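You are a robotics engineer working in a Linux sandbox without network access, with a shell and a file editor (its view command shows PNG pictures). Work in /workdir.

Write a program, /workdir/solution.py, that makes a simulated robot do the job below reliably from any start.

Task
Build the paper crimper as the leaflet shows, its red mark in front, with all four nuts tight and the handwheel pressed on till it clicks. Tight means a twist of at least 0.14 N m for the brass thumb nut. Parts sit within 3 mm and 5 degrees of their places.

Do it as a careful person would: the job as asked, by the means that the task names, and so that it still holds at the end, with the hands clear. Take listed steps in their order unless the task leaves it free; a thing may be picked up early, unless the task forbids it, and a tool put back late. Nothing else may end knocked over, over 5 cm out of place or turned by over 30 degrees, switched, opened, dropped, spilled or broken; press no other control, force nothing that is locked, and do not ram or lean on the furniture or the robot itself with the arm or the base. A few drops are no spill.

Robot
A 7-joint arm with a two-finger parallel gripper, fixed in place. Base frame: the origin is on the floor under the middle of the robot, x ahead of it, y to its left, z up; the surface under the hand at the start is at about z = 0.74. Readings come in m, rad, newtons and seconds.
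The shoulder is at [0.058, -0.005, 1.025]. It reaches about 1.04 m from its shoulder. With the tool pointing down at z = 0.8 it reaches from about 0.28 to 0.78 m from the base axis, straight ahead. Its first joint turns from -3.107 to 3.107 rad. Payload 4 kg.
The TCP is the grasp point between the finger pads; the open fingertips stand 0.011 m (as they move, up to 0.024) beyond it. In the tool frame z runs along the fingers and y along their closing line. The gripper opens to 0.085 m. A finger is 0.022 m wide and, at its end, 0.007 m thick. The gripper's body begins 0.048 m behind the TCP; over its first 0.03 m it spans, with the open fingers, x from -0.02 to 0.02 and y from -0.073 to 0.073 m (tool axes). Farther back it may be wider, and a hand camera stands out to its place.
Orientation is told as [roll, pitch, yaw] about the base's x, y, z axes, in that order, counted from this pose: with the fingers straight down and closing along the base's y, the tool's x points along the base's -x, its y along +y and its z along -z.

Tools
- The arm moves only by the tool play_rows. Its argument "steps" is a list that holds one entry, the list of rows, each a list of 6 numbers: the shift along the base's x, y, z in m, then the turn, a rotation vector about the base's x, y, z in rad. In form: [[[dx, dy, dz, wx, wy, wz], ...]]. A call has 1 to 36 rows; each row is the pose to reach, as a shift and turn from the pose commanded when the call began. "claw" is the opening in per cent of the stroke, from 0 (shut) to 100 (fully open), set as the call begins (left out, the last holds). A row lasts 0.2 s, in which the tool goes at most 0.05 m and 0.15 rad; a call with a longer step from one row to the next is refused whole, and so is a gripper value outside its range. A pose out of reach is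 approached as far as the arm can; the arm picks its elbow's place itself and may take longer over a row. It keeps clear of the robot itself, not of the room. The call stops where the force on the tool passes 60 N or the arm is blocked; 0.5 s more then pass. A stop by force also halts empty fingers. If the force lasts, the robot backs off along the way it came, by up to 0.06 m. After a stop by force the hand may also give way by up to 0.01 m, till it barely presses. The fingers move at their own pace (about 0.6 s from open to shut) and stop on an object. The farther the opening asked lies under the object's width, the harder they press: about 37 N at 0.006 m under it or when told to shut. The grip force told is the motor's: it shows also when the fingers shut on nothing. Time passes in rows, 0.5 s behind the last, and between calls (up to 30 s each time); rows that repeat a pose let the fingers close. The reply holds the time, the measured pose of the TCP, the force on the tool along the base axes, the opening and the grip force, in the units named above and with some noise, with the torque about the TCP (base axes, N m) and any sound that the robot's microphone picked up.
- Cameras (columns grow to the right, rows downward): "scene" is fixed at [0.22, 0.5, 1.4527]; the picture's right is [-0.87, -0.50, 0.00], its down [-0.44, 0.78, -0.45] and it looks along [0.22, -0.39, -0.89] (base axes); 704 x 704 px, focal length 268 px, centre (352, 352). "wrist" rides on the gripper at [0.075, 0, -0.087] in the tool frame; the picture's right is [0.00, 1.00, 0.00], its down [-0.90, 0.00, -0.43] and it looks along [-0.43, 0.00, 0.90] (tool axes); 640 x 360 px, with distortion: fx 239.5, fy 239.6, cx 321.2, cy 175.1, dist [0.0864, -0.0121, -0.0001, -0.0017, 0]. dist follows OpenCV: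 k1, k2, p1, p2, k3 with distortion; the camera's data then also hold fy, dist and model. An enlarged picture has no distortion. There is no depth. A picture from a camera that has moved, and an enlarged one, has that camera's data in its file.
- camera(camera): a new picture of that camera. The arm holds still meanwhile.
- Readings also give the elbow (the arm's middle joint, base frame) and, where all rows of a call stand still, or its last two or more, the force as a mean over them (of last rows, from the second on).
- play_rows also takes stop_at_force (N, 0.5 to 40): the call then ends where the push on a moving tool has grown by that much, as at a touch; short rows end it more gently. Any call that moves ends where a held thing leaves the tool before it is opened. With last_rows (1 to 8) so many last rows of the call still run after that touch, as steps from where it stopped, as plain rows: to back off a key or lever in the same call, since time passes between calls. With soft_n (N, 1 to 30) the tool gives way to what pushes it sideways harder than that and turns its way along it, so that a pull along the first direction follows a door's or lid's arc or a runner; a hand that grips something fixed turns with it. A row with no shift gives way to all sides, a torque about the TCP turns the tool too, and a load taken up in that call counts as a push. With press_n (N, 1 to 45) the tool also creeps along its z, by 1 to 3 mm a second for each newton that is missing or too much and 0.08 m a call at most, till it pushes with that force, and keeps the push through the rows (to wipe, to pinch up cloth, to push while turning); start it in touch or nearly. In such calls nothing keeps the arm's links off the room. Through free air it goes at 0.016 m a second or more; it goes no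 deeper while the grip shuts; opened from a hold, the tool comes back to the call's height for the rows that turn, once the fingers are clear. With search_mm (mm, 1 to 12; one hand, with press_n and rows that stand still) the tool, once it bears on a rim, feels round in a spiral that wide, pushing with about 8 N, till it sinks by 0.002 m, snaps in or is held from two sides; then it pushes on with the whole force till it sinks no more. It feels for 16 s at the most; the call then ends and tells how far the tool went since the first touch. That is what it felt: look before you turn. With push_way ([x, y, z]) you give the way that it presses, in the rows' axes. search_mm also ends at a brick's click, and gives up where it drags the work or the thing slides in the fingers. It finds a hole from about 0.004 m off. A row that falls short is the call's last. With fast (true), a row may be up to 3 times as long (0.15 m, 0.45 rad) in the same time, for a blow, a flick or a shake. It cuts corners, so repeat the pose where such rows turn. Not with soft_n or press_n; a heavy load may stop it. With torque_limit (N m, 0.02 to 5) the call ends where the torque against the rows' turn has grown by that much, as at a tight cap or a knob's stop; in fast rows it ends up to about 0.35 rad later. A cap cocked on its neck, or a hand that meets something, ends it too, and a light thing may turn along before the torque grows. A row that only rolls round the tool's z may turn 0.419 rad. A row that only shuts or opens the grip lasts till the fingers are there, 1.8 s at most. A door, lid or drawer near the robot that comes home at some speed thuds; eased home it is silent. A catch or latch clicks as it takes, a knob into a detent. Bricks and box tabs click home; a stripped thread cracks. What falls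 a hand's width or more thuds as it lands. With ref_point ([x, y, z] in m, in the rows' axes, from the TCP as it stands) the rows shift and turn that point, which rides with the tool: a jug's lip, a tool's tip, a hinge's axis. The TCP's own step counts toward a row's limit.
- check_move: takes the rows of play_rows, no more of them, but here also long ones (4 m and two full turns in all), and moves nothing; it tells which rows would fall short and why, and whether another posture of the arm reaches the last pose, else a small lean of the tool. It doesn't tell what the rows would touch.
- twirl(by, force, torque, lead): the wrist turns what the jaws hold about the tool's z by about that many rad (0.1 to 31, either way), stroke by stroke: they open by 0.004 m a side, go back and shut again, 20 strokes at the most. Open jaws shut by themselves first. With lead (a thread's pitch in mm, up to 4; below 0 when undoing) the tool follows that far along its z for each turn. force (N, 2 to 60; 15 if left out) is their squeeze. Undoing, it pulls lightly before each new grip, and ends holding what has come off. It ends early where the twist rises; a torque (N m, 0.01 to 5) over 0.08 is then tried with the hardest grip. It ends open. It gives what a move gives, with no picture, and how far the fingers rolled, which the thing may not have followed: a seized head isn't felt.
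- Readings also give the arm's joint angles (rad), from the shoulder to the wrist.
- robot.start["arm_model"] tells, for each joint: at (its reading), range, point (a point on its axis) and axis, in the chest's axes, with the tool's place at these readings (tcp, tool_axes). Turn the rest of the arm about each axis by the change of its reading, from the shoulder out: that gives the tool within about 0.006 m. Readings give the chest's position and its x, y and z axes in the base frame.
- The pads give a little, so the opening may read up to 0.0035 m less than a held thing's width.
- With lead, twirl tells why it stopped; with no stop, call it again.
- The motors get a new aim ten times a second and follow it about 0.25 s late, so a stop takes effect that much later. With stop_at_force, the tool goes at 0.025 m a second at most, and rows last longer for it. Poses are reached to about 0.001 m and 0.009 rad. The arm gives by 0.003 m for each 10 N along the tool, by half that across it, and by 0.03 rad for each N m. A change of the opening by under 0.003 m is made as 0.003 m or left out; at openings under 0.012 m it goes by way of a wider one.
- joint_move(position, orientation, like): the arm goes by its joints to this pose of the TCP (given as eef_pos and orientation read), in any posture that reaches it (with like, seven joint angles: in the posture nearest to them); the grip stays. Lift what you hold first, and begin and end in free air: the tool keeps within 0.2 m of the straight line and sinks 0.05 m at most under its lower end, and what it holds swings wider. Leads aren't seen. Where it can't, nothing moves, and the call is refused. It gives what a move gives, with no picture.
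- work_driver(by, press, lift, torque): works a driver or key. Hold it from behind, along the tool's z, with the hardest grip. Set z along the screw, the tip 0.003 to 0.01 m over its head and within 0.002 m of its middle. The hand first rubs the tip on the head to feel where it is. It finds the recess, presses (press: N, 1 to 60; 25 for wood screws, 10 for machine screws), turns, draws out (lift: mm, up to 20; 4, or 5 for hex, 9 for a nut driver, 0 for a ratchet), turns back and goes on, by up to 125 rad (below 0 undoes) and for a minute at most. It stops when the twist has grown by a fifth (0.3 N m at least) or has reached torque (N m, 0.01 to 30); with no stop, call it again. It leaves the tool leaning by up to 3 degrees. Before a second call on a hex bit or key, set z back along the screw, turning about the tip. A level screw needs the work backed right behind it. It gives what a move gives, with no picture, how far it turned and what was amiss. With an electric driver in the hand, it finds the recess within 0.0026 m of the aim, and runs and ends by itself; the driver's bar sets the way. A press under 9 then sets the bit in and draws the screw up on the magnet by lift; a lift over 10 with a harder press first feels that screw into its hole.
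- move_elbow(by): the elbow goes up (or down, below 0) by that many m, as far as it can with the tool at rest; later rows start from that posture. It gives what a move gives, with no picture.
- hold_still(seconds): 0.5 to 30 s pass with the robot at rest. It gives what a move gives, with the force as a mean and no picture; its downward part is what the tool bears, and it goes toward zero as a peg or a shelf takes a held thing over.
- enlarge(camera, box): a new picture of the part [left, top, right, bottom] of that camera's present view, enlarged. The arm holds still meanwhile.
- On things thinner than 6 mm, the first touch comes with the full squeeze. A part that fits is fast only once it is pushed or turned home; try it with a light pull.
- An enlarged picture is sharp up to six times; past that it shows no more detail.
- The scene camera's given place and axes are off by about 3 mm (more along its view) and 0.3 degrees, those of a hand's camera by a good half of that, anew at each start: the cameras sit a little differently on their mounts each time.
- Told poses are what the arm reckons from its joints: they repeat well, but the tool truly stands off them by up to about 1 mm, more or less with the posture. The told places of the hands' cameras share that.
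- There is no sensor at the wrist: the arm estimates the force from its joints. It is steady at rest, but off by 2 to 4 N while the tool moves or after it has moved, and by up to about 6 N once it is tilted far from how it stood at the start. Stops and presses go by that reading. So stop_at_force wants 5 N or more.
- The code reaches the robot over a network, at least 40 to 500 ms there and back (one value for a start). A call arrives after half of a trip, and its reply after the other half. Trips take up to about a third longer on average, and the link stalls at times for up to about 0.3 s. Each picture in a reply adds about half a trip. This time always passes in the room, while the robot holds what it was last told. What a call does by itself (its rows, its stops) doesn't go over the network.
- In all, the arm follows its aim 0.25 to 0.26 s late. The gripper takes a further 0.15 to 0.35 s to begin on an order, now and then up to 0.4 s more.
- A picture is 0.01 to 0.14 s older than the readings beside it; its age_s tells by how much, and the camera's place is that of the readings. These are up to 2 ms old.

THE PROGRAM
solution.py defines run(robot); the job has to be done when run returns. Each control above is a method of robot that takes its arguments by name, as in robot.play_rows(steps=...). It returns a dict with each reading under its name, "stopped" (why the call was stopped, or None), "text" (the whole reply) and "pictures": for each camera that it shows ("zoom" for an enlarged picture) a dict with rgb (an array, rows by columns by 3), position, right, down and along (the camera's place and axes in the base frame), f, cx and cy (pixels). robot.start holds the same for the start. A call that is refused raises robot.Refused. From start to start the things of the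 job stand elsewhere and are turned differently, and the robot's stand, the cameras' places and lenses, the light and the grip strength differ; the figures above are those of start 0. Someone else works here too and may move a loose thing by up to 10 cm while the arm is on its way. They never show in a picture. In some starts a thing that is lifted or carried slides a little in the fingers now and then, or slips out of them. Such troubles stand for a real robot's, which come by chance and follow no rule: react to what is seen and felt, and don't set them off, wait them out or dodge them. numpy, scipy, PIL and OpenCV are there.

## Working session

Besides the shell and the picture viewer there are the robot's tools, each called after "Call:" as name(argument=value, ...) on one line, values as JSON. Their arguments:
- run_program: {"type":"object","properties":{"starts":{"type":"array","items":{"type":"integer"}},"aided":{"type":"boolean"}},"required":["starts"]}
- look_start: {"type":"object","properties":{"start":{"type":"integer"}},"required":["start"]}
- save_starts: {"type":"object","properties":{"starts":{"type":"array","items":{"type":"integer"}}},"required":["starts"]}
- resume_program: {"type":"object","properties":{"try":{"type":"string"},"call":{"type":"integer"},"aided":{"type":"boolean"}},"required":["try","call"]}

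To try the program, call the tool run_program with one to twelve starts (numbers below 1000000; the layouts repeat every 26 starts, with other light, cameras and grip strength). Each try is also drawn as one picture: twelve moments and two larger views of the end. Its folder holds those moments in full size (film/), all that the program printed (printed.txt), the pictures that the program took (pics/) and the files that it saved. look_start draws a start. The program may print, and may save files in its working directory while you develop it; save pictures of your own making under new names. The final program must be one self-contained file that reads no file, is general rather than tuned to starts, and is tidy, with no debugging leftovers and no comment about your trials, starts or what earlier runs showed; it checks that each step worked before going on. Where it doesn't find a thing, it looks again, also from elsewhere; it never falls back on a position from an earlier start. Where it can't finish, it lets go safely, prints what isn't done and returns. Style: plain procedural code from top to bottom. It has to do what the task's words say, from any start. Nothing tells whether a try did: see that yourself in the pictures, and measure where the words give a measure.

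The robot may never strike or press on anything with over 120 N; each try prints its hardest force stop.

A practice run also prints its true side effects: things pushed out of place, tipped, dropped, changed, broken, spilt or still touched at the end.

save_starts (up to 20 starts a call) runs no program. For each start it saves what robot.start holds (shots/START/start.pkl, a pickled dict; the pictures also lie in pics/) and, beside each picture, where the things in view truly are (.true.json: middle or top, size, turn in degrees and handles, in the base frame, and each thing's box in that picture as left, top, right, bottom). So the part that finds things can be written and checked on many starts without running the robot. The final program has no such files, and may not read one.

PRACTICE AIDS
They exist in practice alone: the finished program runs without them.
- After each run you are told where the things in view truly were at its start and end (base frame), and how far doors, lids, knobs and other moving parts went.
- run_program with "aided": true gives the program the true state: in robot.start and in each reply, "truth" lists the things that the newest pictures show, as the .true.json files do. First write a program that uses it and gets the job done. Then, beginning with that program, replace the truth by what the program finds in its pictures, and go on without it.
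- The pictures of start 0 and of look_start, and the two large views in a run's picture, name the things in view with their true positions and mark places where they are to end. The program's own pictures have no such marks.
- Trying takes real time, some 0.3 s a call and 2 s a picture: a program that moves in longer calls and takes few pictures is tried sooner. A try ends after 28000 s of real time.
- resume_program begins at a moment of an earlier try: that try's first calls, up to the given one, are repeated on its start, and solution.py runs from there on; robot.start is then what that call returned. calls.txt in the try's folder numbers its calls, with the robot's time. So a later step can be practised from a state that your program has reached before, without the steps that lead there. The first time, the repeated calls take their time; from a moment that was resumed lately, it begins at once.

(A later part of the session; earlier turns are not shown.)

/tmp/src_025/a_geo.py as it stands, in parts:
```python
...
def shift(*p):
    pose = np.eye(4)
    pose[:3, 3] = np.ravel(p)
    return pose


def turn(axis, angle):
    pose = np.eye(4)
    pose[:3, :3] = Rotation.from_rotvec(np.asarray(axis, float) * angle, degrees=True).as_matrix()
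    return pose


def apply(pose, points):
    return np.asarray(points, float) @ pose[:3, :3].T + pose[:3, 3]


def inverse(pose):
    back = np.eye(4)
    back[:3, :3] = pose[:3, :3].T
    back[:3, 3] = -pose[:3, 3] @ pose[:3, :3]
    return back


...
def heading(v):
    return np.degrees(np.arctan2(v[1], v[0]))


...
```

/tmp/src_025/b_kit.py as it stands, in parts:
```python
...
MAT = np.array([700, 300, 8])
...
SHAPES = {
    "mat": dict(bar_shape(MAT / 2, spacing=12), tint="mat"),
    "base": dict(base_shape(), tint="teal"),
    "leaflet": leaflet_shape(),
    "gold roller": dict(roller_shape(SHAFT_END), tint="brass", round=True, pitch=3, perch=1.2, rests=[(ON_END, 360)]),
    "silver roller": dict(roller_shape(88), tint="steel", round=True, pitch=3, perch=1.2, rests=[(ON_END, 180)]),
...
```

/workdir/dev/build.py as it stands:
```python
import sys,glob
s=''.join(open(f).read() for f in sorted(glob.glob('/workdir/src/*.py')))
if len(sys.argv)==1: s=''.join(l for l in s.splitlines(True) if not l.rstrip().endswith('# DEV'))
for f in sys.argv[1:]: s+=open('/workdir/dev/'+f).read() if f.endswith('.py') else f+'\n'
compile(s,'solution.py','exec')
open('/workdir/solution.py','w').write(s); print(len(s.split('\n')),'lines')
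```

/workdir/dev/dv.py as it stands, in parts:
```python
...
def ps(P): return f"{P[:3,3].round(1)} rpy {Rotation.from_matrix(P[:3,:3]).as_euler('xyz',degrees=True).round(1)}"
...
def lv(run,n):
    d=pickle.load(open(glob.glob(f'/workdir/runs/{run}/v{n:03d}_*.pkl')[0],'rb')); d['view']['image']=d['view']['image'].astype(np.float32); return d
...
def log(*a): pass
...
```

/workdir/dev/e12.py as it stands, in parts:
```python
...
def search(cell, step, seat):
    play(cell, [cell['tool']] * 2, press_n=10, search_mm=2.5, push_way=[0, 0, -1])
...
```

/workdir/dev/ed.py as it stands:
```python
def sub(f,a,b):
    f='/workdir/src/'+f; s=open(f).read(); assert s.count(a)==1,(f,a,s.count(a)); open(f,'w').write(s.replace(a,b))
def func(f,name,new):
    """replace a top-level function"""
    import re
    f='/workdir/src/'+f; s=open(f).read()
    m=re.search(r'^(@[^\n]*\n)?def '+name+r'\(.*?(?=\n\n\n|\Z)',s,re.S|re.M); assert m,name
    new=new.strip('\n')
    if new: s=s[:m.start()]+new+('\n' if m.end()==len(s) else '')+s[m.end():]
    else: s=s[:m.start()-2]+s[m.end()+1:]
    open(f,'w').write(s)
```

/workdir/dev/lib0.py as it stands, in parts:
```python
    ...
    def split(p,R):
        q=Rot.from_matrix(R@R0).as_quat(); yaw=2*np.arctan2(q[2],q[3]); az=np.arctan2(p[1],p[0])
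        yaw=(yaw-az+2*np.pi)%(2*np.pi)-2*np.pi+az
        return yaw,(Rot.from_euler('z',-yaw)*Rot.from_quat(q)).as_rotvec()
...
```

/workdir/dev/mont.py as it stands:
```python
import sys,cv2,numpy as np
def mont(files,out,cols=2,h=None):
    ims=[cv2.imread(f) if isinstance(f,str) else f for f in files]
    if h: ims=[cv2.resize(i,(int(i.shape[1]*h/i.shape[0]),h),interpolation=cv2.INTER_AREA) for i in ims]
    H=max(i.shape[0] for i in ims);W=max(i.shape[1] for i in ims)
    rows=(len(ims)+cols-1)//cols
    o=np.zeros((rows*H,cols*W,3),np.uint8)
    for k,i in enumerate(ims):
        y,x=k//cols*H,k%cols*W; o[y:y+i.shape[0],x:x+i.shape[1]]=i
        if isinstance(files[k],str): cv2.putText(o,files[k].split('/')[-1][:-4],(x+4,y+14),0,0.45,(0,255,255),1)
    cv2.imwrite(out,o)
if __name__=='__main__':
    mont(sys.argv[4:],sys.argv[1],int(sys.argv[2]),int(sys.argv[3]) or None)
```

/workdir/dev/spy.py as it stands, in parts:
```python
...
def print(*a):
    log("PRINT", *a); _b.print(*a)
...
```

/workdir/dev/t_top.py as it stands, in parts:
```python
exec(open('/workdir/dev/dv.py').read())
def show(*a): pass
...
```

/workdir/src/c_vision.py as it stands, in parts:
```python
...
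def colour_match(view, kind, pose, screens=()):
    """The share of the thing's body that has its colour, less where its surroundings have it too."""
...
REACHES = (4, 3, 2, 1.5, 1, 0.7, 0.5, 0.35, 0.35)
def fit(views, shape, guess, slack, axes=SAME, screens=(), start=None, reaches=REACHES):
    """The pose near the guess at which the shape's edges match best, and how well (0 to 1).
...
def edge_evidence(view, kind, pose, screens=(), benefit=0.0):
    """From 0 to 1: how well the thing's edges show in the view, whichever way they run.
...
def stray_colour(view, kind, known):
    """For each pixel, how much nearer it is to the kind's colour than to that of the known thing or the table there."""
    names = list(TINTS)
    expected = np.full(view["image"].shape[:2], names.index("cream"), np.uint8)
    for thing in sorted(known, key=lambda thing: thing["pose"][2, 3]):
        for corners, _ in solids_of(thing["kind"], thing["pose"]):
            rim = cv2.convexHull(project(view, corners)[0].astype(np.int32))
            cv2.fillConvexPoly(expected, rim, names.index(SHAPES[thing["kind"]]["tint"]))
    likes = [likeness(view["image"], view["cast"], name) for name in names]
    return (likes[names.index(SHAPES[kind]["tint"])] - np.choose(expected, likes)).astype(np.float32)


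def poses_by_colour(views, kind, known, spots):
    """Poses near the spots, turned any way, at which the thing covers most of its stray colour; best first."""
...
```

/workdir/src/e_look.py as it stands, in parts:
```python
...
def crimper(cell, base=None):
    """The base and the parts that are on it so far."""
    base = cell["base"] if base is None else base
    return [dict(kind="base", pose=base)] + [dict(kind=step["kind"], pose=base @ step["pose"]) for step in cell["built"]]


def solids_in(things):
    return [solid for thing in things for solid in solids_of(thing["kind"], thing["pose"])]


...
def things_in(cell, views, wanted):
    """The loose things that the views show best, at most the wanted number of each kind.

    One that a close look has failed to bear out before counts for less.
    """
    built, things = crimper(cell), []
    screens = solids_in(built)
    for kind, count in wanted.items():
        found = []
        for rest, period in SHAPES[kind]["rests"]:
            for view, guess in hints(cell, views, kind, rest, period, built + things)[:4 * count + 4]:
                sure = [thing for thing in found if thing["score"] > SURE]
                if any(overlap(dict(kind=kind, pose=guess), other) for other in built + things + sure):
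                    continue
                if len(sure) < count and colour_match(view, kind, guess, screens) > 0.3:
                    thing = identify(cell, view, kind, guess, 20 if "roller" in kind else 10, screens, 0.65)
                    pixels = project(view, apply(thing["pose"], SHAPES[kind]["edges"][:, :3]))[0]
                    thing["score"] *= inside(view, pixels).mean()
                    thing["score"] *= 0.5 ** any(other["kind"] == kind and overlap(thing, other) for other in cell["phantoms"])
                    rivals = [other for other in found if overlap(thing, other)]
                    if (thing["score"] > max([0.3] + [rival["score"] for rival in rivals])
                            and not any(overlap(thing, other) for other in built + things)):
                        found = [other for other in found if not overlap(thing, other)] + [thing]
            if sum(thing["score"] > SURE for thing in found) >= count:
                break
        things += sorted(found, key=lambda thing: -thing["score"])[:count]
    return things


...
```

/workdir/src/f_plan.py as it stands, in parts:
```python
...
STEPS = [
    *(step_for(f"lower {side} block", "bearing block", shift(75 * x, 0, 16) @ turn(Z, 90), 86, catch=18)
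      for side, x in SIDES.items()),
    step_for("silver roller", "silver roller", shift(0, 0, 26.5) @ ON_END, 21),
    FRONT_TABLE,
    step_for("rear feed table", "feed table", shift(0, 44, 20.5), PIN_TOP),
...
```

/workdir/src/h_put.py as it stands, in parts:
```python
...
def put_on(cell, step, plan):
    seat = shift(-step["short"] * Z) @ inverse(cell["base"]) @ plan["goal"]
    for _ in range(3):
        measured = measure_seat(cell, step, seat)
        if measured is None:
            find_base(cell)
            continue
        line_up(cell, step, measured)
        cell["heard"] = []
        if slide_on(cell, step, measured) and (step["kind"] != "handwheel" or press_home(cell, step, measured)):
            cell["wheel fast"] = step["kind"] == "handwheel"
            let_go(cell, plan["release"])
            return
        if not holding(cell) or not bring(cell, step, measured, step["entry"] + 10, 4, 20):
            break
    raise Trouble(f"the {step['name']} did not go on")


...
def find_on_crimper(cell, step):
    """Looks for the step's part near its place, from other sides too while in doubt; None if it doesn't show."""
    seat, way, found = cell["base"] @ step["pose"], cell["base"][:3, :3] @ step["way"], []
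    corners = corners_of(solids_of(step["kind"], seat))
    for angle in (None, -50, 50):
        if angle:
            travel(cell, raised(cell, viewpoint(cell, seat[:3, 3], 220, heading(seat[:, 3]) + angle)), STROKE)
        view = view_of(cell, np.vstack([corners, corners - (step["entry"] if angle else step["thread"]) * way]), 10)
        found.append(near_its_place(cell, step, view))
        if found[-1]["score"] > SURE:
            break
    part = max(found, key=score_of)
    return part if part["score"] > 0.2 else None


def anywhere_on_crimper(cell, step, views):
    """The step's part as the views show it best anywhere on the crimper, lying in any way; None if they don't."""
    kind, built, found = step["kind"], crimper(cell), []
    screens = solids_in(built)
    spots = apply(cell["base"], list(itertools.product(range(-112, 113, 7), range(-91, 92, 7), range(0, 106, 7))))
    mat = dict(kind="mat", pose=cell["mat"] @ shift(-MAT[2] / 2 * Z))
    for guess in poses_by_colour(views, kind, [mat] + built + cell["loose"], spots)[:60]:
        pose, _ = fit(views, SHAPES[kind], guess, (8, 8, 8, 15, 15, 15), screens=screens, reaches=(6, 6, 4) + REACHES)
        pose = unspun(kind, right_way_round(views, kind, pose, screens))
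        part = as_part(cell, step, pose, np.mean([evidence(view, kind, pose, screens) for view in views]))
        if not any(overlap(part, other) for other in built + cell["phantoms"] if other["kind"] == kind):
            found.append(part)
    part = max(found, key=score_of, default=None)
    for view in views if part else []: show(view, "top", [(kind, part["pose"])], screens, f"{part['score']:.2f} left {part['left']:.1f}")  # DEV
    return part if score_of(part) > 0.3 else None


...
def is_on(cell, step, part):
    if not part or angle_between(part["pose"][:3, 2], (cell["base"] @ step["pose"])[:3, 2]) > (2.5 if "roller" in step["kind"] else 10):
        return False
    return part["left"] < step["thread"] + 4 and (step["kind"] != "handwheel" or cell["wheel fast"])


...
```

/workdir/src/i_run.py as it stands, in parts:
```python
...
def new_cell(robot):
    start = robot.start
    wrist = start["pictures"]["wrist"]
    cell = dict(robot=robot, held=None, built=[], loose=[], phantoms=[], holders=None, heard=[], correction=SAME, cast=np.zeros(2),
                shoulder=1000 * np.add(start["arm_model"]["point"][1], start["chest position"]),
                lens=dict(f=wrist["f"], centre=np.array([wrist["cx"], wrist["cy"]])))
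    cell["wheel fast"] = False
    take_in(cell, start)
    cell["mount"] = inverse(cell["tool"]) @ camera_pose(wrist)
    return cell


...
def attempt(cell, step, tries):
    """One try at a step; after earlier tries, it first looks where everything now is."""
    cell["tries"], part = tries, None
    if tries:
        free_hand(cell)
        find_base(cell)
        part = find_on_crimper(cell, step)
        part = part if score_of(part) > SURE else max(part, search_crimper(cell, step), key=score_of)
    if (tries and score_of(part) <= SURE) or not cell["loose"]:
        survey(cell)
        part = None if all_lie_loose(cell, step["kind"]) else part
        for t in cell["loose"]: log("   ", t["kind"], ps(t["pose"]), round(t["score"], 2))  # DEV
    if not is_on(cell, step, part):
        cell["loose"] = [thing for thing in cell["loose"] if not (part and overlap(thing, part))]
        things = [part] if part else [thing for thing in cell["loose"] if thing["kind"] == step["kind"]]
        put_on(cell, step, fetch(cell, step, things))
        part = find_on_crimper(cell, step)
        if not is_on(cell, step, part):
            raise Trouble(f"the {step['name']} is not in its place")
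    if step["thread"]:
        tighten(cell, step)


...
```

View /tmp/a.png

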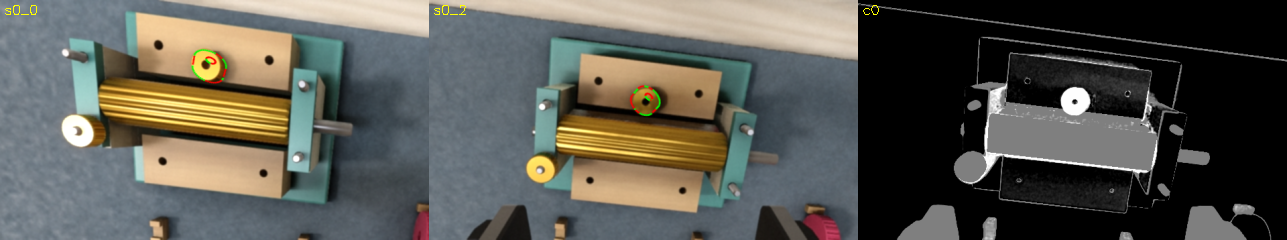

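```bash
cd /workdir; cat > /tmp/e.py <<'E'
import sys; sys.path.insert(0,'/workdir/dev')
from ed import *
sub('h_put.py','''    for guess in poses_by_colour(views, kind, [mat] + built + cell["loose"], spots)[:60]:
''','''    poses = poses_by_colour(views, kind, [mat] + built + cell["loose"], spots)[:60]
    level = [shift(pose[:3, 3]) @ turn(Z, heading(pose[:, 0])) @ rest for pose in poses[::5] for rest, _ in SHAPES[kind]["rests"][:2]]
    for guess in poses + level:
''')
sub('h_put.py','''            cell["wheel fast"] = step["kind"] == "handwheel"
''','''            cell["let go"] = True
''')
sub('h_put.py','''    """Looks for the step's part near its place, from other sides too while in doubt; None if it doesn't show."""
''','''    """Looks for the step's part near its place, from other sides too while in doubt; None if it doesn't show.

    Unless the hand has let it go there, it has to show clearly.
    """
''')
sub('h_put.py','''    return part if part["score"] > 0.2 else None
''','''    return part if part["score"] > (0.2 if cell["let go"] else 0.38) else None
''')
sub('h_put.py','''(step["kind"] != "handwheel" or cell["wheel fast"])''','''(step["kind"] != "handwheel" or cell["let go"])''')
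sub('i_run.py','''    cell["wheel fast"] = False
''','')
sub('i_run.py','''    cell["tries"], part = tries, None
''','''    cell["tries"], part = tries, None
    cell["let go"] = tries > 0 and cell["let go"]
''')
sub('i_run.py','''        things = [part] if part else [thing for thing in cell["loose"] if thing["kind"] == step["kind"]]
''','''        things = [part] if part else [thing for thing in cell["loose"] if thing["kind"] == step["kind"]]
        cell["let go"] = False
''')
E
python3 /tmp/e.py; grep -n "wheel fast" -r src dev/*.py | head; NOPLAN=1 python3 dev/t_top.py 027_start2:95 027_start3:117 027_start4:125 027_start7:112 027_start12:114 027_start1:46 027_start1:60
```

```text
dev/e9.py:4:        cell=restore(robot,BLOB); cell['heard']=[]; cell['wheel fast']=False
027_start2:95 thumb nut 19 [-1.9 32.5 46.4] rpy [ 0.8  0.6 65.1] 0.46 inf None 19 
027_start3:117 thumb nut 19 [-0.4 54.6 46.4] rpy [   0.4   -0.4 -166. ] 0.61 inf None 19 
027_start4:125 thumb nut 19 [33.7 36.8 46.5] rpy [  -1.1    0.5 -117. ] 0.52 inf None 19 
027_start7:112 thumb nut 19 [-32.9 -37.   45.5] rpy [  1.   -3.5 129.2] 0.41 inf None 19 
027_start12:114 thumb nut 21 [ 22.8 -39.9  45.9] rpy [  1.8   2.8 -47.5] 0.43 inf None 21 
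027_start1:46 bearing block 24 
027_start1:60 bearing block 26 
```

View /tmp/a.png

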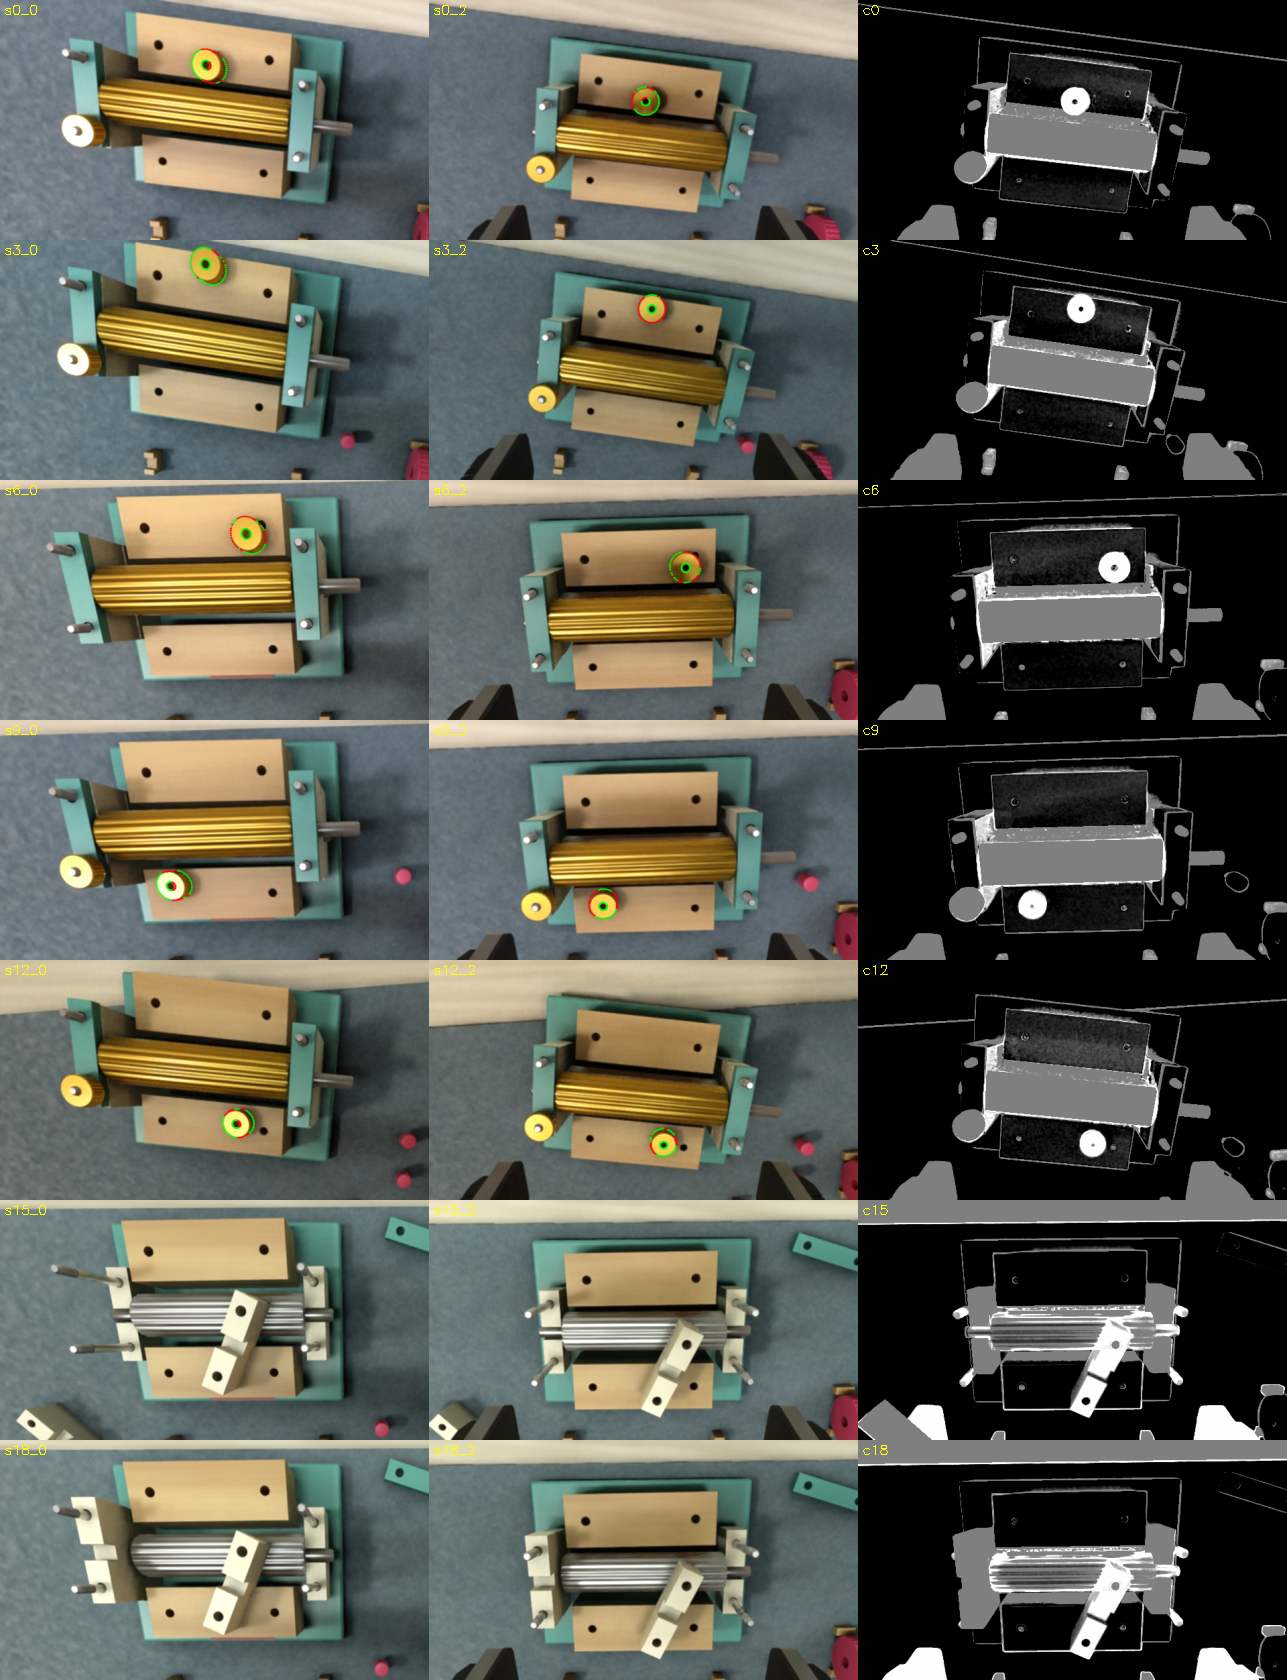

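```bash
cd /workdir; cat > /tmp/t1.py <<'E'
exec(open('/workdir/dev/dv.py').read())
for n in (46,60):
    ds=[lv('027_start1',n+i) for i in range(3)]; views=[d['view'] for d in ds]
    cell=ds[0]['cell']; cell['built']=STEPS[:len(cell['built'])]; cell['phantoms']=[]
    built=crimper(cell); screens=solids_in(built); kind='bearing block'
    g=shift(422,383,811)@turn(Z,-75)
    for yaw in (0,90,):
        pose,m=fit(views,SHAPES[kind],g@turn(Z,yaw),(8,8,8,15,15,15),screens=screens,reaches=(6,6,4)+REACHES)
        print(ps(inverse(cell['base'])@pose),m,[round(edge_evidence(v,kind,pose,screens),2) for v in views],[round(colour_match(v,kind,pose,screens),2) for v in views])
    spots = apply(cell["base"], list(itertools.product(range(-112, 113, 7), range(-91, 92, 7), range(0, 106, 7))))
    mat = dict(kind="mat", pose=cell["mat"] @ shift(-MAT[2] / 2 * Z))
    poses = poses_by_colour(views, kind, [mat] + built + cell["loose"], spots)
    for i,p in enumerate(poses[::4]): print(4*i, ps(inverse(cell['base'])@p))
E
python3 /tmp/t1.py
```

```text
[ 45.8 -54.9  49. ] rpy [ -1.1  -7.4 -29. ] 0.08130507091960106 [np.float64(0.07), np.float64(0.06), np.float64(0.05)] [np.float64(0.09), np.float64(0.37), np.float64(0.25)]
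[ 42.7 -54.3  47.4] rpy [ 6.6  1.7 53. ] 0.0802644796995015 [np.float64(0.07), np.float64(0.06), np.float64(0.07)] [np.float64(0.18), np.float64(0.14), np.float64(0.03)]
0 [34.1  1.6 50.3] rpy [ -95.9   -1.7 -179.8]
4 [34.6  2.  47.2] rpy [95.1 11.6  1.5]
8 [39.  -3.5 32.4] rpy [-83.1   3.4  -0.8]
12 [35.7  1.8 45.7] rpy [ -98.1  -22.  -178.9]
16 [32.4  1.2 45.3] rpy [ 94.4 -13.9   1.5]
20 [44.1 -2.8 27.7] rpy [-83.3  -0.9  -1.2]
24 [37.1 -8.8 50.7] rpy [ 109.4  -18.3 -152.9]
28 [34.5 -5.  46.1] rpy [ -44.4  -11.1 -144.5]
32 [30.3 -6.5 59.4] rpy [ 138.3   -4.5 -134.5]
36 [33.4 -8.  63.1] rpy [ 106.7  -12.7 -153.6]
40 [43.9  1.7 39.8] rpy [ -95.6  -10.  -172.9]
44 [40.6  1.6 41.1] rpy [88.  11.7 17.2]
48 [26.2 -4.4 58.5] rpy [88.6 14.7 34.6]
52 [42.9  3.1 34.4] rpy [94.5  9.8 -0.2]
56 [35.8 -4.  46.2] rpy [100.3  -4.2  24.6]
60 [31.6 -3.5 56.9] rpy [-103.6   -9.9 -147.8]
64 [ 23.  -21.4  55.3] rpy [-66.1   4.5  68.6]
68 [28.6 -7.9 58.4] rpy [ -23.7  -48.9 -117.1]
72 [40.6  2.1 25.6] rpy [94.6 -3.3  1.6]
76 [46.7 -0.3 19.2] rpy [-68.4 -15.3  -0. ]
80 [41.6 -2.1 32.6] rpy [46.3  8.5 15.8]
84 [30.9 -4.3 59.8] rpy [ -99.   -27.8 -153.3]
88 [30.8 -8.2 42.7] rpy [-78.8 -46.3  49.8]
92 [25.4 -8.1 65.7] rpy [-136.6   55.1   72.2]
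96 [27.4 -2.9 49.4] rpy [-126.9   24.3  170.2]
[ 46.1 -54.9  49.6] rpy [ -1.3  -7.7 -28.8] 0.08844159227264475 [np.float64(0.07), np.float64(0.09), np.float64(0.05)] [np.float64(0.1), np.float64(0.37), np.float64(0.24)]
[ 43.3 -54.2  48. ] rpy [ 6.4  2.  53.7] 0.07704771745969018 [np.float64(0.07), np.float64(0.07), np.float64(0.04)] [np.float64(0.19), np.float64(0.12), np.float64(0.02)]
0 [25.3  1.2 55.5] rpy [-97.4  -7.8 179.6]
4 [39.8 -3.5 33.8] rpy [-89.1  -7.3  -0.5]
8 [ 24.  -15.2  56.7] rpy [ 162.1    1.6 -116.9]
12 [ 17.3 -14.2  61.1] rpy [82.4  8.2 64.1]
16 [35.  -8.6 49.9] rpy [-83.9  11.8  31.3]
20 [39.8 -2.8 35.1] rpy [  87.7   -3.8 -176.9]
24 [33.2 -4.1 36.2] rpy [  84.7   30.1 -179.5]
28 [ 19.4 -18.6  55.3] rpy [ -57.6  -10.1 -116.6]
32 [38.1 -4.3 46.4] rpy [ -54.3   -6.6 -152.3]
36 [ 25.2 -12.   54.9] rpy [ -43.9  -26.3 -121.1]
40 [37.4  3.  37.9] rpy [98.5 10.8  1.6]
44 [34.3 -5.7 56.9] rpy [-77.4   5.4  36.8]
48 [33.8 -9.9 51.4] rpy [-101.1    4.6   26.4]
52 [30.9 -9.2 62.2] rpy [ 119.2    4.5 -142.8]
56 [41.7 -7.3 45.5] rpy [-75.1  18.4  16.5]
60 [32.1 -7.7 55.6] rpy [87.2 22.2 30.6]
64 [29.9 -5.  46.5] rpy [ -85.1  -27.1 -151.2]
68 [40.8 -6.4 41.4] rpy [-87.5  20.5  23.4]
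72 [45.8  2.4 29.8] rpy [ 92.  -12.4   4.7]
76 [40.  -2.9 37.6] rpy [56.3  1.5 17.6]
80 [ 19.  -19.2  47.9] rpy [64.1  7.5 67. ]
84 [40.6 -1.6 27.3] rpy [70.2 -5.9  2.1]
88 [26.8 -7.8 55.7] rpy [ 126.5  -58.7 -104.3]
92 [27.5 -8.4 43.5] rpy [-87.3 -30.9  29.4]
96 [53.1 -0.9 10. ] rpy [ 53.  -22.6  27.7]
```

```bash
cd /workdir; cat > /tmp/e.py <<'E'
import sys; sys.path.insert(0,'/workdir/dev')
from ed import *
sub('c_vision.py','''    return (likes[names.index(SHAPES[kind]["tint"])] - np.choose(expected, likes)).astype(np.float32)
''','''    stray = likes[names.index(SHAPES[kind]["tint"])] - np.choose(expected, likes)
    return cv2.morphologyEx(stray.astype(np.float32), cv2.MORPH_OPEN, np.ones((7, 7)))
''')
E
python3 /tmp/e.py; cat > /tmp/t2.py <<'E'
exec(open('/workdir/dev/dv.py').read())
import re
part_no=int(sys.argv[1]); items=[]
for f in sorted(glob.glob('/workdir/runs/027_start*/log.txt')):
    run=f.split('/')[-2]; L=[l for l in open(f) if ' top [' in l]
    for l in L[::3]:
        m=re.search(r"v(\d+) top \[\('([a-z ]+)', '(.*?)'\)\] ([\d.]+)",l); items.append((run,int(m[1]),m[2],m[3],float(m[4])))
items=[i for i in items if i[4]>0.19 and 'nut' not in i[2]]
for run,n,kind,p,sc in items[part_no::2]:
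    ds=[lv(run,n+i) for i in range(3)]; views=[d['view'] for d in ds]
    cell=ds[0]['cell']; cell['built']=STEPS[:len(cell['built'])]; cell['phantoms']=[]
    part=anywhere_on_crimper(cell,STEPS[len(cell['built'])],views)
    print(run,n,kind,sc,p,'->',part and (round(float(part['score']),2),ps(part['pose'])),flush=True)
E
(OMP_NUM_THREADS=1 timeout 560 python3 /tmp/t2.py 0 > /tmp/o0.txt & OMP_NUM_THREADS=1 timeout 560 python3 /tmp/t2.py 1 > /tmp/o1.txt; wait); sort /tmp/o0.txt /tmp/o1.txt
```

```text
027_start1 46 bearing block 0.21 [446.18 427.94 804.16] rpy [ 94.8  18.2 135.4] -> (0.65, '[427.  423.1 819. ] rpy [ 0.1 -0.6 21.2]')
027_start1 60 bearing block 0.22 [447.2  427.4  803.89] rpy [-87.8  10.3 136. ] -> (0.72, '[426.9 423.2 819.2] rpy [ 0.1 -0.5 21.2]')
027_start1 8 bearing block 0.63 [449.89 435.06 777.58] rpy [   0.5   -0.2 -148.3] -> (0.63, '[449.9 435.1 777.6] rpy [-0.5  0.1 31.7]')
027_start1 85 bearing cap 0.29 [389.25 342.42 751.6 ] rpy [   0.7   -0.7 -177.1] -> None
027_start11 24 feed table 0.22 [577.59 547.31 762.83] rpy [  0.3  -1.  -36.4] -> None
027_start11 49 bearing block 0.51 [503.18 511.76 819.29] rpy [-0.1  0.2 34.1] -> (0.51, '[503.2 511.7 819.3] rpy [   0.1   -0.1 -146. ]')
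027_start11 75 bearing cap 0.7 [524.18 511.5  807.35] rpy [   0.5    0.4 -105. ] -> (0.7, '[524.2 511.5 807.4] rpy [-0.7 -0.4 75. ]')
027_start11 90 bearing cap 0.6 [435.59 487.16 827.93] rpy [ -3.3 -38.4  82.2] -> (0.6, '[435.6 487.2 827.9] rpy [ -3.3 -38.4  82.2]')
027_start12 78 bearing cap 0.7 [508.82 492.7  806.56] rpy [ 179.6    0.1 -129.8] -> (0.71, '[508.8 492.7 806.6] rpy [  -0.2    0.2 -129.8]')
027_start12 8 bearing block 0.54 [474.75 404.77 777.38] rpy [-0.8 -0.1 52.3] -> (0.54, '[474.7 404.8 777.4] rpy [   0.7    0.1 -127.7]')
027_start12 93 bearing cap 0.71 [475.65 385.28 823.19] rpy [ -13.5   25.3 -173.8] -> (0.71, '[475.7 385.3 823.2] rpy [ -13.5   25.3 -173.8]')
027_start14 24 feed table 0.25 [468.36 357.6  774.16] rpy [148.2  -0.9 -43.1] -> (0.55, '[467.  356.1 776.2] rpy [123.5   0.  139.1]')
027_start14 38 feed table 0.56 [467.08 356.31 775.35] rpy [147.2   0.1 -40.8] -> (0.53, '[466.9 356.1 776.1] rpy [-55.8   0.1 139. ]')
027_start14 47 feed table 0.49 [467.08 356.43 776.01] rpy [-58.6  -0.2 139.4] -> (0.49, '[467.1 356.4 776. ] rpy [-58.6  -0.2 139.4]')
027_start14 56 feed table 0.47 [467.09 356.18 776.5 ] rpy [-56.7  -0.1 139.2] -> (0.47, '[467.1 356.2 776.5] rpy [-56.7  -0.1 139.2]')
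027_start20 24 feed table 0.66 [293.56 368.3  776.36] rpy [-179.3    8.9  137.1] -> (0.74, '[293.3 368.  776.6] rpy [ 90.3   8.9 137.1]')
027_start20 66 bearing cap 0.61 [221.55 505.32 751.5 ] rpy [ 0.3 -0.1 48.7] -> (0.62, '[221.5 505.3 751.5] rpy [ 0.5 -0.1 48.7]')
027_start3 32 feed table 0.78 [392.68 541.95 779.86] rpy [-10.1  16.9  13.7] -> (0.78, '[392.7 542.  779.9] rpy [-10.1  16.9  13.7]')
027_start3 80 bearing cap 0.71 [339.95 393.17 807.28] rpy [-0.8  0.2 30.9] -> (0.71, '[340.  393.2 807.3] rpy [-179.2   -0.2 -149.1]')
027_start3 95 bearing cap 0.67 [314.98 345.08 759.67] rpy [-176.7   -9.6   11.5] -> (0.67, '[315.  345.1 759.7] rpy [  -3.2    9.5 -168.6]')
027_start4 13 bearing block 0.7 [487.07 432.51 776.28] rpy [   0.3   -0.  -113.8] -> (0.7, '[487.1 432.5 776.3] rpy [   0.3   -0.  -113.8]')
027_start4 34 feed table 0.76 [404.22 356.69 780.78] rpy [-90.2 -14.9  21.6] -> (0.76, '[404.2 356.7 780.8] rpy [ 89.8 -14.9  21.6]')
027_start4 44 feed table 0.21 [372.25 543.48 819.32] rpy [ 91.4 -64.8 -19.1] -> None
027_start4 98 bearing cap 0.47 [415.46 336.67 753.56] rpy [ 86.4   0.1 132. ] -> (0.47, '[415.5 336.7 753.7] rpy [ 93.9  -0.4 -47.9]')
027_start6 24 feed table 0.54 [400.21 412.58 853.71] rpy [136.2   1.  -42.4] -> (0.54, '[400.2 412.6 853.7] rpy [136.2   1.  -42.4]')
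027_start6 33 feed table 0.61 [400.21 412.81 853.96] rpy [135.9   1.1 -42.4] -> (0.61, '[400.2 412.8 854. ] rpy [-44.1   1.1 -42.4]')
027_start6 42 feed table 0.66 [399.97 412.48 853.61] rpy [-43.8   0.8 -42.3] -> (0.66, '[400.  412.5 853.6] rpy [136.2   0.8 -42.3]')
027_start7 24 feed table 0.79 [529.88 476.7  778.57] rpy [95.  18.8 67.4] -> (0.79, '[529.9 476.7 778.6] rpy [ -94.9  -18.8 -112.6]')
027_start7 43 feed table 0.42 [488.3  531.72 803.76] rpy [ 46.6 -73.  -63. ] -> None
027_start7 91 bearing cap 0.65 [468.66 444.8  826.74] rpy [-0.2 37.8 45.4] -> (0.65, '[468.7 444.8 826.7] rpy [   0.2  -37.8 -134.6]')
027_start8 40 feed table 0.72 [306.93 428.74 775.06] rpy [152.2  -0.1 133.7] -> (0.72, '[306.9 428.7 775.1] rpy [152.2  -0.1 133.7]')
027_start8 64 bearing block 0.52 [412.72 454.84 819.63] rpy [  -0.1    1.1 -137.2] -> (0.52, '[412.7 454.8 819.6] rpy [ 0.  -1.1 42.8]')
027_start9 13 bearing block 0.48 [519.63 442.09 777.9 ] rpy [-0.3 -0.2 23.5] -> (0.48, '[519.6 442.1 777.9] rpy [-0.3 -0.2 23.5]')
027_start9 34 feed table 0.71 [519.56 356.75 842.76] rpy [172.4  21.5 141.1] -> (0.71, '[519.6 356.7 842.8] rpy [ -7.6  21.5 141.1]')
027_start9 72 bearing cap 0.53 [424.95 307.51 750.25] rpy [ -4.    0.1 -66.4] -> (0.54, '[425.1 307.6 750.3] rpy [  2.   -0.4 113.5]')
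```

```bash
cd /workdir; python3 dev/build.py; wc -l solution.py; python3 -m pyflakes solution.py 2>&1 | head; python3 -c "import ast;ast.parse(open('solution.py').read())"; grep -n "DEV\|log(\|show(\|open(\|checkpoint\|Spy" solution.py | head; cat src/a_geo.py
```

```text
1821 lines
1820 solution.py
python3.13: No module named pyflakes
216:# Colours as log(red / green) and log(blue / green), each from its palest to its deepest.
358:    return np.log((colours[..., ::2] + 6) / (colours[..., 1:2] + 6))
480:    colours = np.log(sample(view["image"], pixels) + 10)
"""Builds the paper crimper in the order of its leaflet.

Things are found by fitting their edges to pictures. Each part is looked at from close by, picked
up, measured in the hand together with the base, put on, and checked in a further picture.
Lengths are in mm and angles in degrees unless said otherwise; poses are 4 x 4 matrices.
"""
import contextlib
import functools
import itertools

import cv2
import numpy as np
from scipy.ndimage import maximum_filter
from scipy.spatial import ConvexHull
from scipy.spatial.transform import Rotation

X, Y, Z = np.eye(3)
SAME = np.eye(4)


# ---------------------------------------------------------------- poses

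def unit(v):
    return v / np.maximum(np.linalg.norm(v, axis=-1, keepdims=True), 1e-12)


def shift(*p):
    pose = np.eye(4)
    pose[:3, 3] = np.ravel(p)
    return pose


def turn(axis, angle):
    pose = np.eye(4)
    pose[:3, :3] = Rotation.from_rotvec(np.asarray(axis, float) * angle, degrees=True).as_matrix()
    return pose


def apply(pose, points):
    return np.asarray(points, float) @ pose[:3, :3].T + pose[:3, 3]


def inverse(pose):
    back = np.eye(4)
    back[:3, :3] = pose[:3, :3].T
    back[:3, 3] = -pose[:3, 3] @ pose[:3, :3]
    return back


def nudged(pose, step):
    """The pose shifted by step[:3] and turned about its own origin by step[3:] (rad)."""
    new = pose.copy()
    new[:3, :3] = Rotation.from_rotvec(step[3:]).as_matrix() @ pose[:3, :3]
    new[:3, 3] += step[:3]
    return new


def step_between(start, end):
    spin = Rotation.from_matrix(end[:3, :3] @ start[:3, :3].T).as_rotvec()
    return np.r_[end[:3, 3] - start[:3, 3], spin]


def angle_between(a, b):
    return np.degrees(np.arccos(np.clip(unit(a) @ unit(b), -1, 1)))


def heading(v):
    return np.degrees(np.arctan2(v[1], v[0]))


def wrap(angle, period=360):
    return (angle + period / 2) % period - period / 2


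# ---------------------------------------------------------------- shapes
# An edge is a table of samples: point, tangent, the normals of the two faces, rounding radius.
# A solid is a convex body, given by its corners and by its planes (normal, offset).

def edge_rows(points, tangents, first, second, radius):
    columns = [np.broadcast_to(np.asarray(c, float), points.shape) for c in (points, tangents, first, second)]
    return np.c_[np.hstack(columns), np.full(len(points), radius)]


def line(a, b, first=(0, 0, 0), second=(0, 0, 0), radius=0.0, spacing=2.5):
    a, b = np.asarray(a, float), np.asarray(b, float)
    count = max(2, int(round(np.linalg.norm(b - a) / spacing)))
    along = (np.arange(count)[:, None] + 1) / (count + 1)
    return edge_rows(a + along * (b - a), unit(b - a), first, second, radius)


def spokes(axis, count):
    u = unit(np.cross(axis, X if abs(axis[0]) < 0.9 else Y))
    angles = np.arange(count)[:, None] * 2 * np.pi / count
    return np.cos(angles) * u + np.sin(angles) * np.cross(axis, u)


def ring(centre, normal, size, count=20, rim=False, radius=0.0):
    """A circle on a face: the mouth of a hole or, as a rim, the end of a cylinder."""
    out = spokes(normal, count)
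    return edge_rows(np.asarray(centre) + (size - radius) * out - radius * normal, np.cross(normal, out),
                     normal, out if rim else normal, radius)


def box_edges(low, high, radius=0.0, spacing=2.5):
    ends = {-1: np.asarray(low, float) + radius, 1: np.asarray(high, float) - radius}
    edges = []
    for i in range(3):
        j, k = (i + 1) % 3, (i + 2) % 3
        for s in (-1, 1):
            for t in (-1, 1):
                a, b = ends[-1].copy(), ends[1].copy()
                a[j] = b[j] = ends[s][j]
                a[k] = b[k] = ends[t][k]
                edges.append(line(a, b, s * np.eye(3)[j], t * np.eye(3)[k], radius, spacing))
    return np.vstack(edges)


def hull(corners):
    corners = np.asarray(corners, float)
    return corners, np.unique(ConvexHull(corners).equations.round(6), axis=0)


def box(low, high):
    return hull(list(itertools.product(*zip(low, high))))


def prism(half, profile):
    return hull([(x, y, z) for x in (-half, half) for y, z in profile])


def rod(radius, bottom, top, foot=(0, 0, 0)):
    return hull(np.vstack([foot + radius * spokes(Z, 16) + height * Z for height in (bottom, top)]))


def placed(solids, pose):
    moved = []
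    for corners, planes in solids:
        normals = planes[:, :3] @ pose[:3, :3].T
        moved.append((apply(pose, corners), np.c_[normals, planes[:, 3] - normals @ pose[:3, 3]]))
    return moved


def placed_edges(edges, pose):
    ways = edges[:, 3:12].reshape(-1, 3) @ pose[:3, :3].T
    return np.c_[apply(pose, edges[:, :3]), ways.reshape(-1, 9), edges[:, 12]]


def corners_of(solids):
    return np.vstack([corners for corners, _ in solids])


def skin(solid, spacing):
    """Points all over a solid's surface."""
    corners, points = solid[0], []
    for triangle in corners[ConvexHull(corners).simplices]:
        count = int(2 * np.ptp(triangle, axis=0).max() / spacing) + 1
        i, j = np.tril_indices(count + 1)
        points.append(np.c_[count - i, i - j, j] @ triangle / count)
    points = np.vstack(points)
    return np.vstack([corners, points[np.unique(np.round(points / spacing), axis=0, return_index=True)[1]]])


def distances(points, solids, limit=30.0):
    """How far each point is from the nearest solid, up to the limit; below 0 inside one."""
    nearest = np.full(len(points), limit)
    for corners, planes in solids:
        near = ((points > corners.min(axis=0) - limit) & (points < corners.max(axis=0) + limit)).all(axis=1)
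        if near.any():
            nearest[near] = np.minimum(nearest[near], (points[near] @ planes[:, :3].T + planes[:, 3]).max(axis=1))
    return nearest


def hidden(points, eye, solids, grow):
    """Which points the solids, grown by that much, hide from the eye."""
    blocked = np.zeros(len(points), bool)
    for _, planes in solids:
        outside = points @ planes[:, :3].T + planes[:, 3] - grow
        rate = (eye - points) @ planes[:, :3].T
        rate = np.where(np.abs(rate) < 1e-9, 1e-9, rate)
        cut = -outside / rate
        enter = np.where(rate < 0, cut, 0).max(axis=1)
        leave = np.where(rate > 0, cut, 1).min(axis=1)
        blocked |= np.maximum(enter, 0) < np.minimum(leave, 1)
    return blocked


def outline(shape, eye):
    """Points and tangents of the edges that an eye, given in the shape's frame, sees."""
    point, tangent, first, second, radius = np.hsplit(shape["edges"], [3, 6, 9, 12])
    sight = unit(eye - point)
    facing = np.maximum((first * sight).sum(1), (second * sight).sum(1)) > 0.08
    sharp = radius[:, 0] == 0
    points, tangents = [point[sharp & facing]], [tangent[sharp & facing]]
    for sign in (-1, 1):
        side = sign * unit(np.cross(tangent, sight))
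        grazed = ~sharp & ((side * first).sum(1) >= 0) & ((side * second).sum(1) >= 0)
        points.append((point + radius * side)[grazed])
        tangents.append(tangent[grazed])
    points, tangents = np.vstack(points), np.vstack(tangents)
    seen = ~hidden(points, eye, shape["solids"], -0.7)
    seen &= np.abs((unit(eye - points) * tangents).sum(1)) < 0.97
    return points[seen], tangents[seen]
```

```bash
cd /workdir; cat src/d_arm.py; cat dev/build.py
```

```text
# ---------------------------------------------------------------- the arm
# The dict "cell" holds the robot, its latest readings and all that is known about the things.

UPPER_ARM, FOREARM, WRIST_TO_TCP, STROKE = 420.8, 314.4, 309.5, 85
NEAREST, FARTHEST = 275, 728
DOWN = turn(Y, 180)

# A finger is given from the middle of its pad's front edge, the rest of the hand from the TCP.
FINGER = [box((-11, 0, -37.5), (11, 6.6, 0)), prism(7.5, [(6, -3), (13, -6), (32, -46), (6, -46)]),
          box((-19.5, 1, -80), (19.5, 32, -43))]
PALM = [box((-20, -64, -95), (20, 64, -47.5)), rod(46, -310, -78), box((40, -22, -115), (100, 22, -72)),
        box((30, -48, -180), (85, 48, -148)), box((-68, -20, -150), (-30, 20, -98))]
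FINGER_SKIN = np.vstack([skin(solid, spacing) for solid, spacing in zip(FINGER, (3, 3, 6))])
PALM_SKIN = np.vstack([skin(solid, spacing) for solid, spacing in zip(PALM, (6, 14, 6, 10, 8))])


class Trouble(Exception):
    """A step has not gone as planned."""


def fingertip(width):
    """How far the fingertips stand beyond the TCP at an opening."""
    return np.sqrt(57.5 ** 2 - (width / 2 - 5.5) ** 2) - 33


def finger_poses(width):
    return [turn(Z, angle) @ shift(0, width / 2, fingertip(width)) for angle in (0, 180)]


@functools.lru_cache
def hand_points(width):
    """Points on the fingers, on the links that join them to the palm, and on the rest of the hand."""
    joints = (width / 2 + 7.5, fingertip(width) - 45), (13, -78)
    link = skin(prism(19.5, [(y + dy, z + dz) for y, z in joints for dy, dz in 7 * spokes(Z, 8)[:, :2]]), 5)
    return np.vstack([apply(pose, FINGER_SKIN) for pose in finger_poses(width)] + [link, link * (1, -1, 1), PALM_SKIN])


def take_in(cell, reply):
    tool = shift(1000 * np.asarray(reply["eef_pos"]))
    tool[:3, :3] = Rotation.from_euler("xyz", reply["orientation"]).as_matrix()
    cell.update(tool=tool @ DOWN, width=1000 * reply["gripper_width"], force=np.asarray(reply["ft_force"]),
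                last_joint=np.degrees(reply["joint angles"][6]), flipped=reply["joint angles"][5] < 0)
    cell["heard"] += [row for row in reply.get("text", "").splitlines() if row.startswith("heard")]
    return reply


def command(cell, name, **arguments):
    """Has the robot move; tells why it stopped short, if it did."""
    try:
        return take_in(cell, getattr(cell["robot"], name)(**arguments))["stopped"]
    except cell["robot"].Refused as refusal:
        raise Trouble(f"a move was refused: {refusal}")


def wrist_from_shoulder(cell, tool):
    return apply(tool, -WRIST_TO_TCP * Z) - cell["shoulder"]


def stance(cell, tool, winding=0):
    """Splits the tool's orientation into a heading and a lean (a rotation vector, rad).

    Also gives how far the wrist is wound from the middle of its range, where the camera is on the
    side away from the robot; of all such angles the one nearest to the winding given.
    """
    spin = Rotation.from_matrix((tool @ DOWN)[:3, :3] @ np.diag([-1, -1, 1]))
    azimuth = heading(wrist_from_shoulder(cell, tool))
    winding += wrap(2 * heading(spin.as_quat()[[3, 2]]) - azimuth - winding)
    return azimuth + winding, (Rotation.from_euler("z", -azimuth - winding, degrees=True) * spin).as_rotvec(), winding


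def tool_at(position, facing, lean=(0, 0, 0)):
    """The tool pointing down but for the lean, with its camera on the side that it faces."""
    return shift(position) @ turn(Z, facing) @ turn(np.degrees(lean), 1) @ OVERTURNED


def strain(cell, tool):
    """How awkward a pose is for the arm: about 0 if it is easy, infinite if it is out of reach."""
    out = wrist_from_shoulder(cell, tool)
    span = np.linalg.norm(out)
    if not NEAREST <= span <= FARTHEST:
        return np.inf
    rise = np.arcsin(out[2] / span) - np.arccos((span ** 2 + FOREARM ** 2 - UPPER_ARM ** 2) / (2 * span * FOREARM))
    forearm = (np.cos(rise) * unit(out * (1, 1, 0)) + np.sin(rise) * Z) @ tool[:3, :3]
    bend, winding = angle_between(forearm, Z), max(abs(heading(forearm)), abs(stance(cell, tool)[2]))
    if not 15 < bend < 114 or winding > 165:
        return np.inf
    return (winding / 110) ** 4 + (max(0, span - 700, 305 - span) / 18) ** 2 + (max(0, 35 - bend) / 12) ** 2


def within_reach(cell, tool, pivot=None):
    """The tool leaned about the pivot (its fingertips, if none is given) as far as the arm's reach demands."""
    axis = unit(np.cross(wrist_from_shoulder(cell, tool), Z))
    pivot = apply(tool, 20 * Z) if pivot is None else pivot
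    leaned, angle = tool, 0
    for _ in range(60):
        span = np.linalg.norm(wrist_from_shoulder(cell, leaned))
        excess = span - np.clip(span, NEAREST, FARTHEST)
        if excess == 0 or abs(angle) > 25:
            break
        angle += np.copysign(max(0.1, abs(excess) / 7), excess)
        leaned = shift(pivot) @ turn(axis, angle) @ shift(-pivot) @ tool
    return leaned


def reach_cost(cell, tool, most_lean):
    reached = within_reach(cell, tool)
    lean = angle_between(reached[:3, 2], tool[:3, 2])
    return strain(cell, reached) + 1.5 * lean if lean <= most_lean else np.inf


def leg(cell, start, end, pace=45.0):
    """Poses, one for each row, from start to end, turning the way that the wrist has room for."""
    first = np.r_[start[:3, 3], np.hstack(stance(cell, start, cell["last_joint"])[:2])]
    last = np.r_[end[:3, 3], np.hstack(stance(cell, end)[:2])]
    if abs(wrap(last[3] - first[3])) < 12:
        last[3] = first[3] + wrap(last[3] - first[3])
    change = last - first
    swing = np.hypot(np.radians(change[3]), np.linalg.norm(change[4:]))
    count = int(max(np.linalg.norm(change[:3]) / pace, swing / 0.135)) + 1
    return [tool_at(at[:3], at[3], at[4:]) for at in np.linspace(first, last, count + 1)[1:]]


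def play(cell, poses, opening=None, **options):
    """Takes the tool through the poses; tells why it stopped short, if it did."""
    if opening is not None:
        options["claw"] = float(np.clip(100 * opening / STROKE, 0, 100))
    start = cell["tool"]
    for first in range(0, len(poses), 36):
        rows = [(step_between(start, pose) / (1000, 1000, 1000, 1, 1, 1)).tolist() for pose in poses[first:first + 36]]
        stopped = command(cell, "play_rows", steps=[rows], **options)
        if stopped:
            return stopped
        start = poses[first:first + 36][-1]
    return None


def is_at(cell, goal, leeway=4):
    off = step_between(cell["tool"], goal)
    return np.linalg.norm(off[:3]) < leeway and np.linalg.norm(off[3:]) < 0.05


def feel_to(cell, goal, pace, force, pivot=None):
    """Goes to the goal unless the hand meets that force; tells whether it went all the way."""
    poses = [within_reach(cell, pose, pivot) for pose in leg(cell, cell["tool"], goal, pace)]
    return not play(cell, poses, stop_at_force=force)


def set_opening(cell, opening):
    play(cell, [cell["tool"]], opening)


def holding(cell):
    return bool(cell["held"]) and -6 < cell["width"] - cell["held"]["width"] < 3


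def held_pose(cell):
    return cell["tool"] @ cell["held"]["grip"]


def raised(cell, tool):
    """The tool lifted, if need be, till it and its load clear everything on the mat."""
    points = np.vstack([apply(pose, FINGER[0][0]) for pose in finger_poses(0) + finger_poses(STROKE)] + [corners_of(PALM)])
    if cell["held"]:
        points = np.vstack([points, corners_of(solids_of(cell["held"]["kind"], cell["held"]["grip"]))])
    return shift(max(0, cell["base"][2, 3] + STUD_TOP + (18 if cell["held"] else 14) - apply(tool, points)[:, 2].min()) * Z) @ tool


def way_over(cell, goal):
    """Poses that lead up, across and to above the goal."""
    poses = [cell["tool"]]
    above = [within_reach(cell, raised(cell, pose)) for pose in (cell["tool"], goal)]
    across = [within_reach(cell, raised(cell, pose)) for pose in leg(cell, *above, 40)]
    for pose in [above[0], above[0]] + across + [above[1]]:
        gap = step_between(poses[-1], pose)
        count = int(max(np.linalg.norm(gap[:3]) / 48, np.linalg.norm(gap[3:]) / 0.148)) + 1
        poses += [nudged(poses[-1], gap * (i + 1) / count) for i in range(count)]
    return poses[1:]


def unwind(cell):
    """Brings the arm back into its plain posture, high above everything, if it finds a way."""
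    azimuth = heading(cell["tool"][:, 3])
    high = tool_at(apply(turn(Z, azimuth), (480, 0, 1120)), azimuth)
    play(cell, leg(cell, cell["tool"], shift((high - cell["tool"])[:3, 3]) @ cell["tool"]))
    for _ in range(3 if cell["tool"][2, 3] > high[2, 3] - 40 else 0):
        with contextlib.suppress(Trouble):
            command(cell, "joint_move", position=(high[:3, 3] / 1000).tolist(), like=[np.radians(azimuth), 0.4, 0, 1.3, 0, 1.4, 0],
                    orientation=Rotation.from_matrix((high @ inverse(DOWN))[:3, :3]).as_euler("xyz").tolist())
            return


def travel(cell, goal, opening=None):
    """Goes up, across and, feeling its way, down to the goal."""
    for tries in range(4):
        if tries == 2 or (cell["flipped"] and not cell["held"] and is_at(cell, raised(cell, cell["tool"]))):
            unwind(cell)
        poses = way_over(cell, goal)
        stopped = play(cell, poses, opening)
        if cell["held"] and not holding(cell):
            raise Trouble(f"the {cell['held']['kind']} slipped out of the fingers")
        if is_at(cell, poses[-1]):
            break
    else:
        raise Trouble(f"the hand did not get there ({stopped or 'out of reach'})")
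    if poses[-1][2, 3] > goal[2, 3] + 1 and not feel_to(cell, goal, 5, 15) and not is_at(cell, goal):
        raise Trouble("something is in the hand's way")


def draw_back(cell):
    """Takes the open fingers off a part and the hand up."""
    feel_to(cell, cell["tool"] @ shift(-28 * Z), 5, 15)
    play(cell, leg(cell, cell["tool"], within_reach(cell, raised(cell, shift(15 * Z) @ cell["tool"])), 20))
import sys,glob
s=''.join(open(f).read() for f in sorted(glob.glob('/workdir/src/*.py')))
if len(sys.argv)==1: s=''.join(l for l in s.splitlines(True) if not l.rstrip().endswith('# DEV'))
for f in sys.argv[1:]: s+=open('/workdir/dev/'+f).read() if f.endswith('.py') else f+'\n'
compile(s,'solution.py','exec')
open('/workdir/solution.py','w').write(s); print(len(s.split('\n')),'lines')
```

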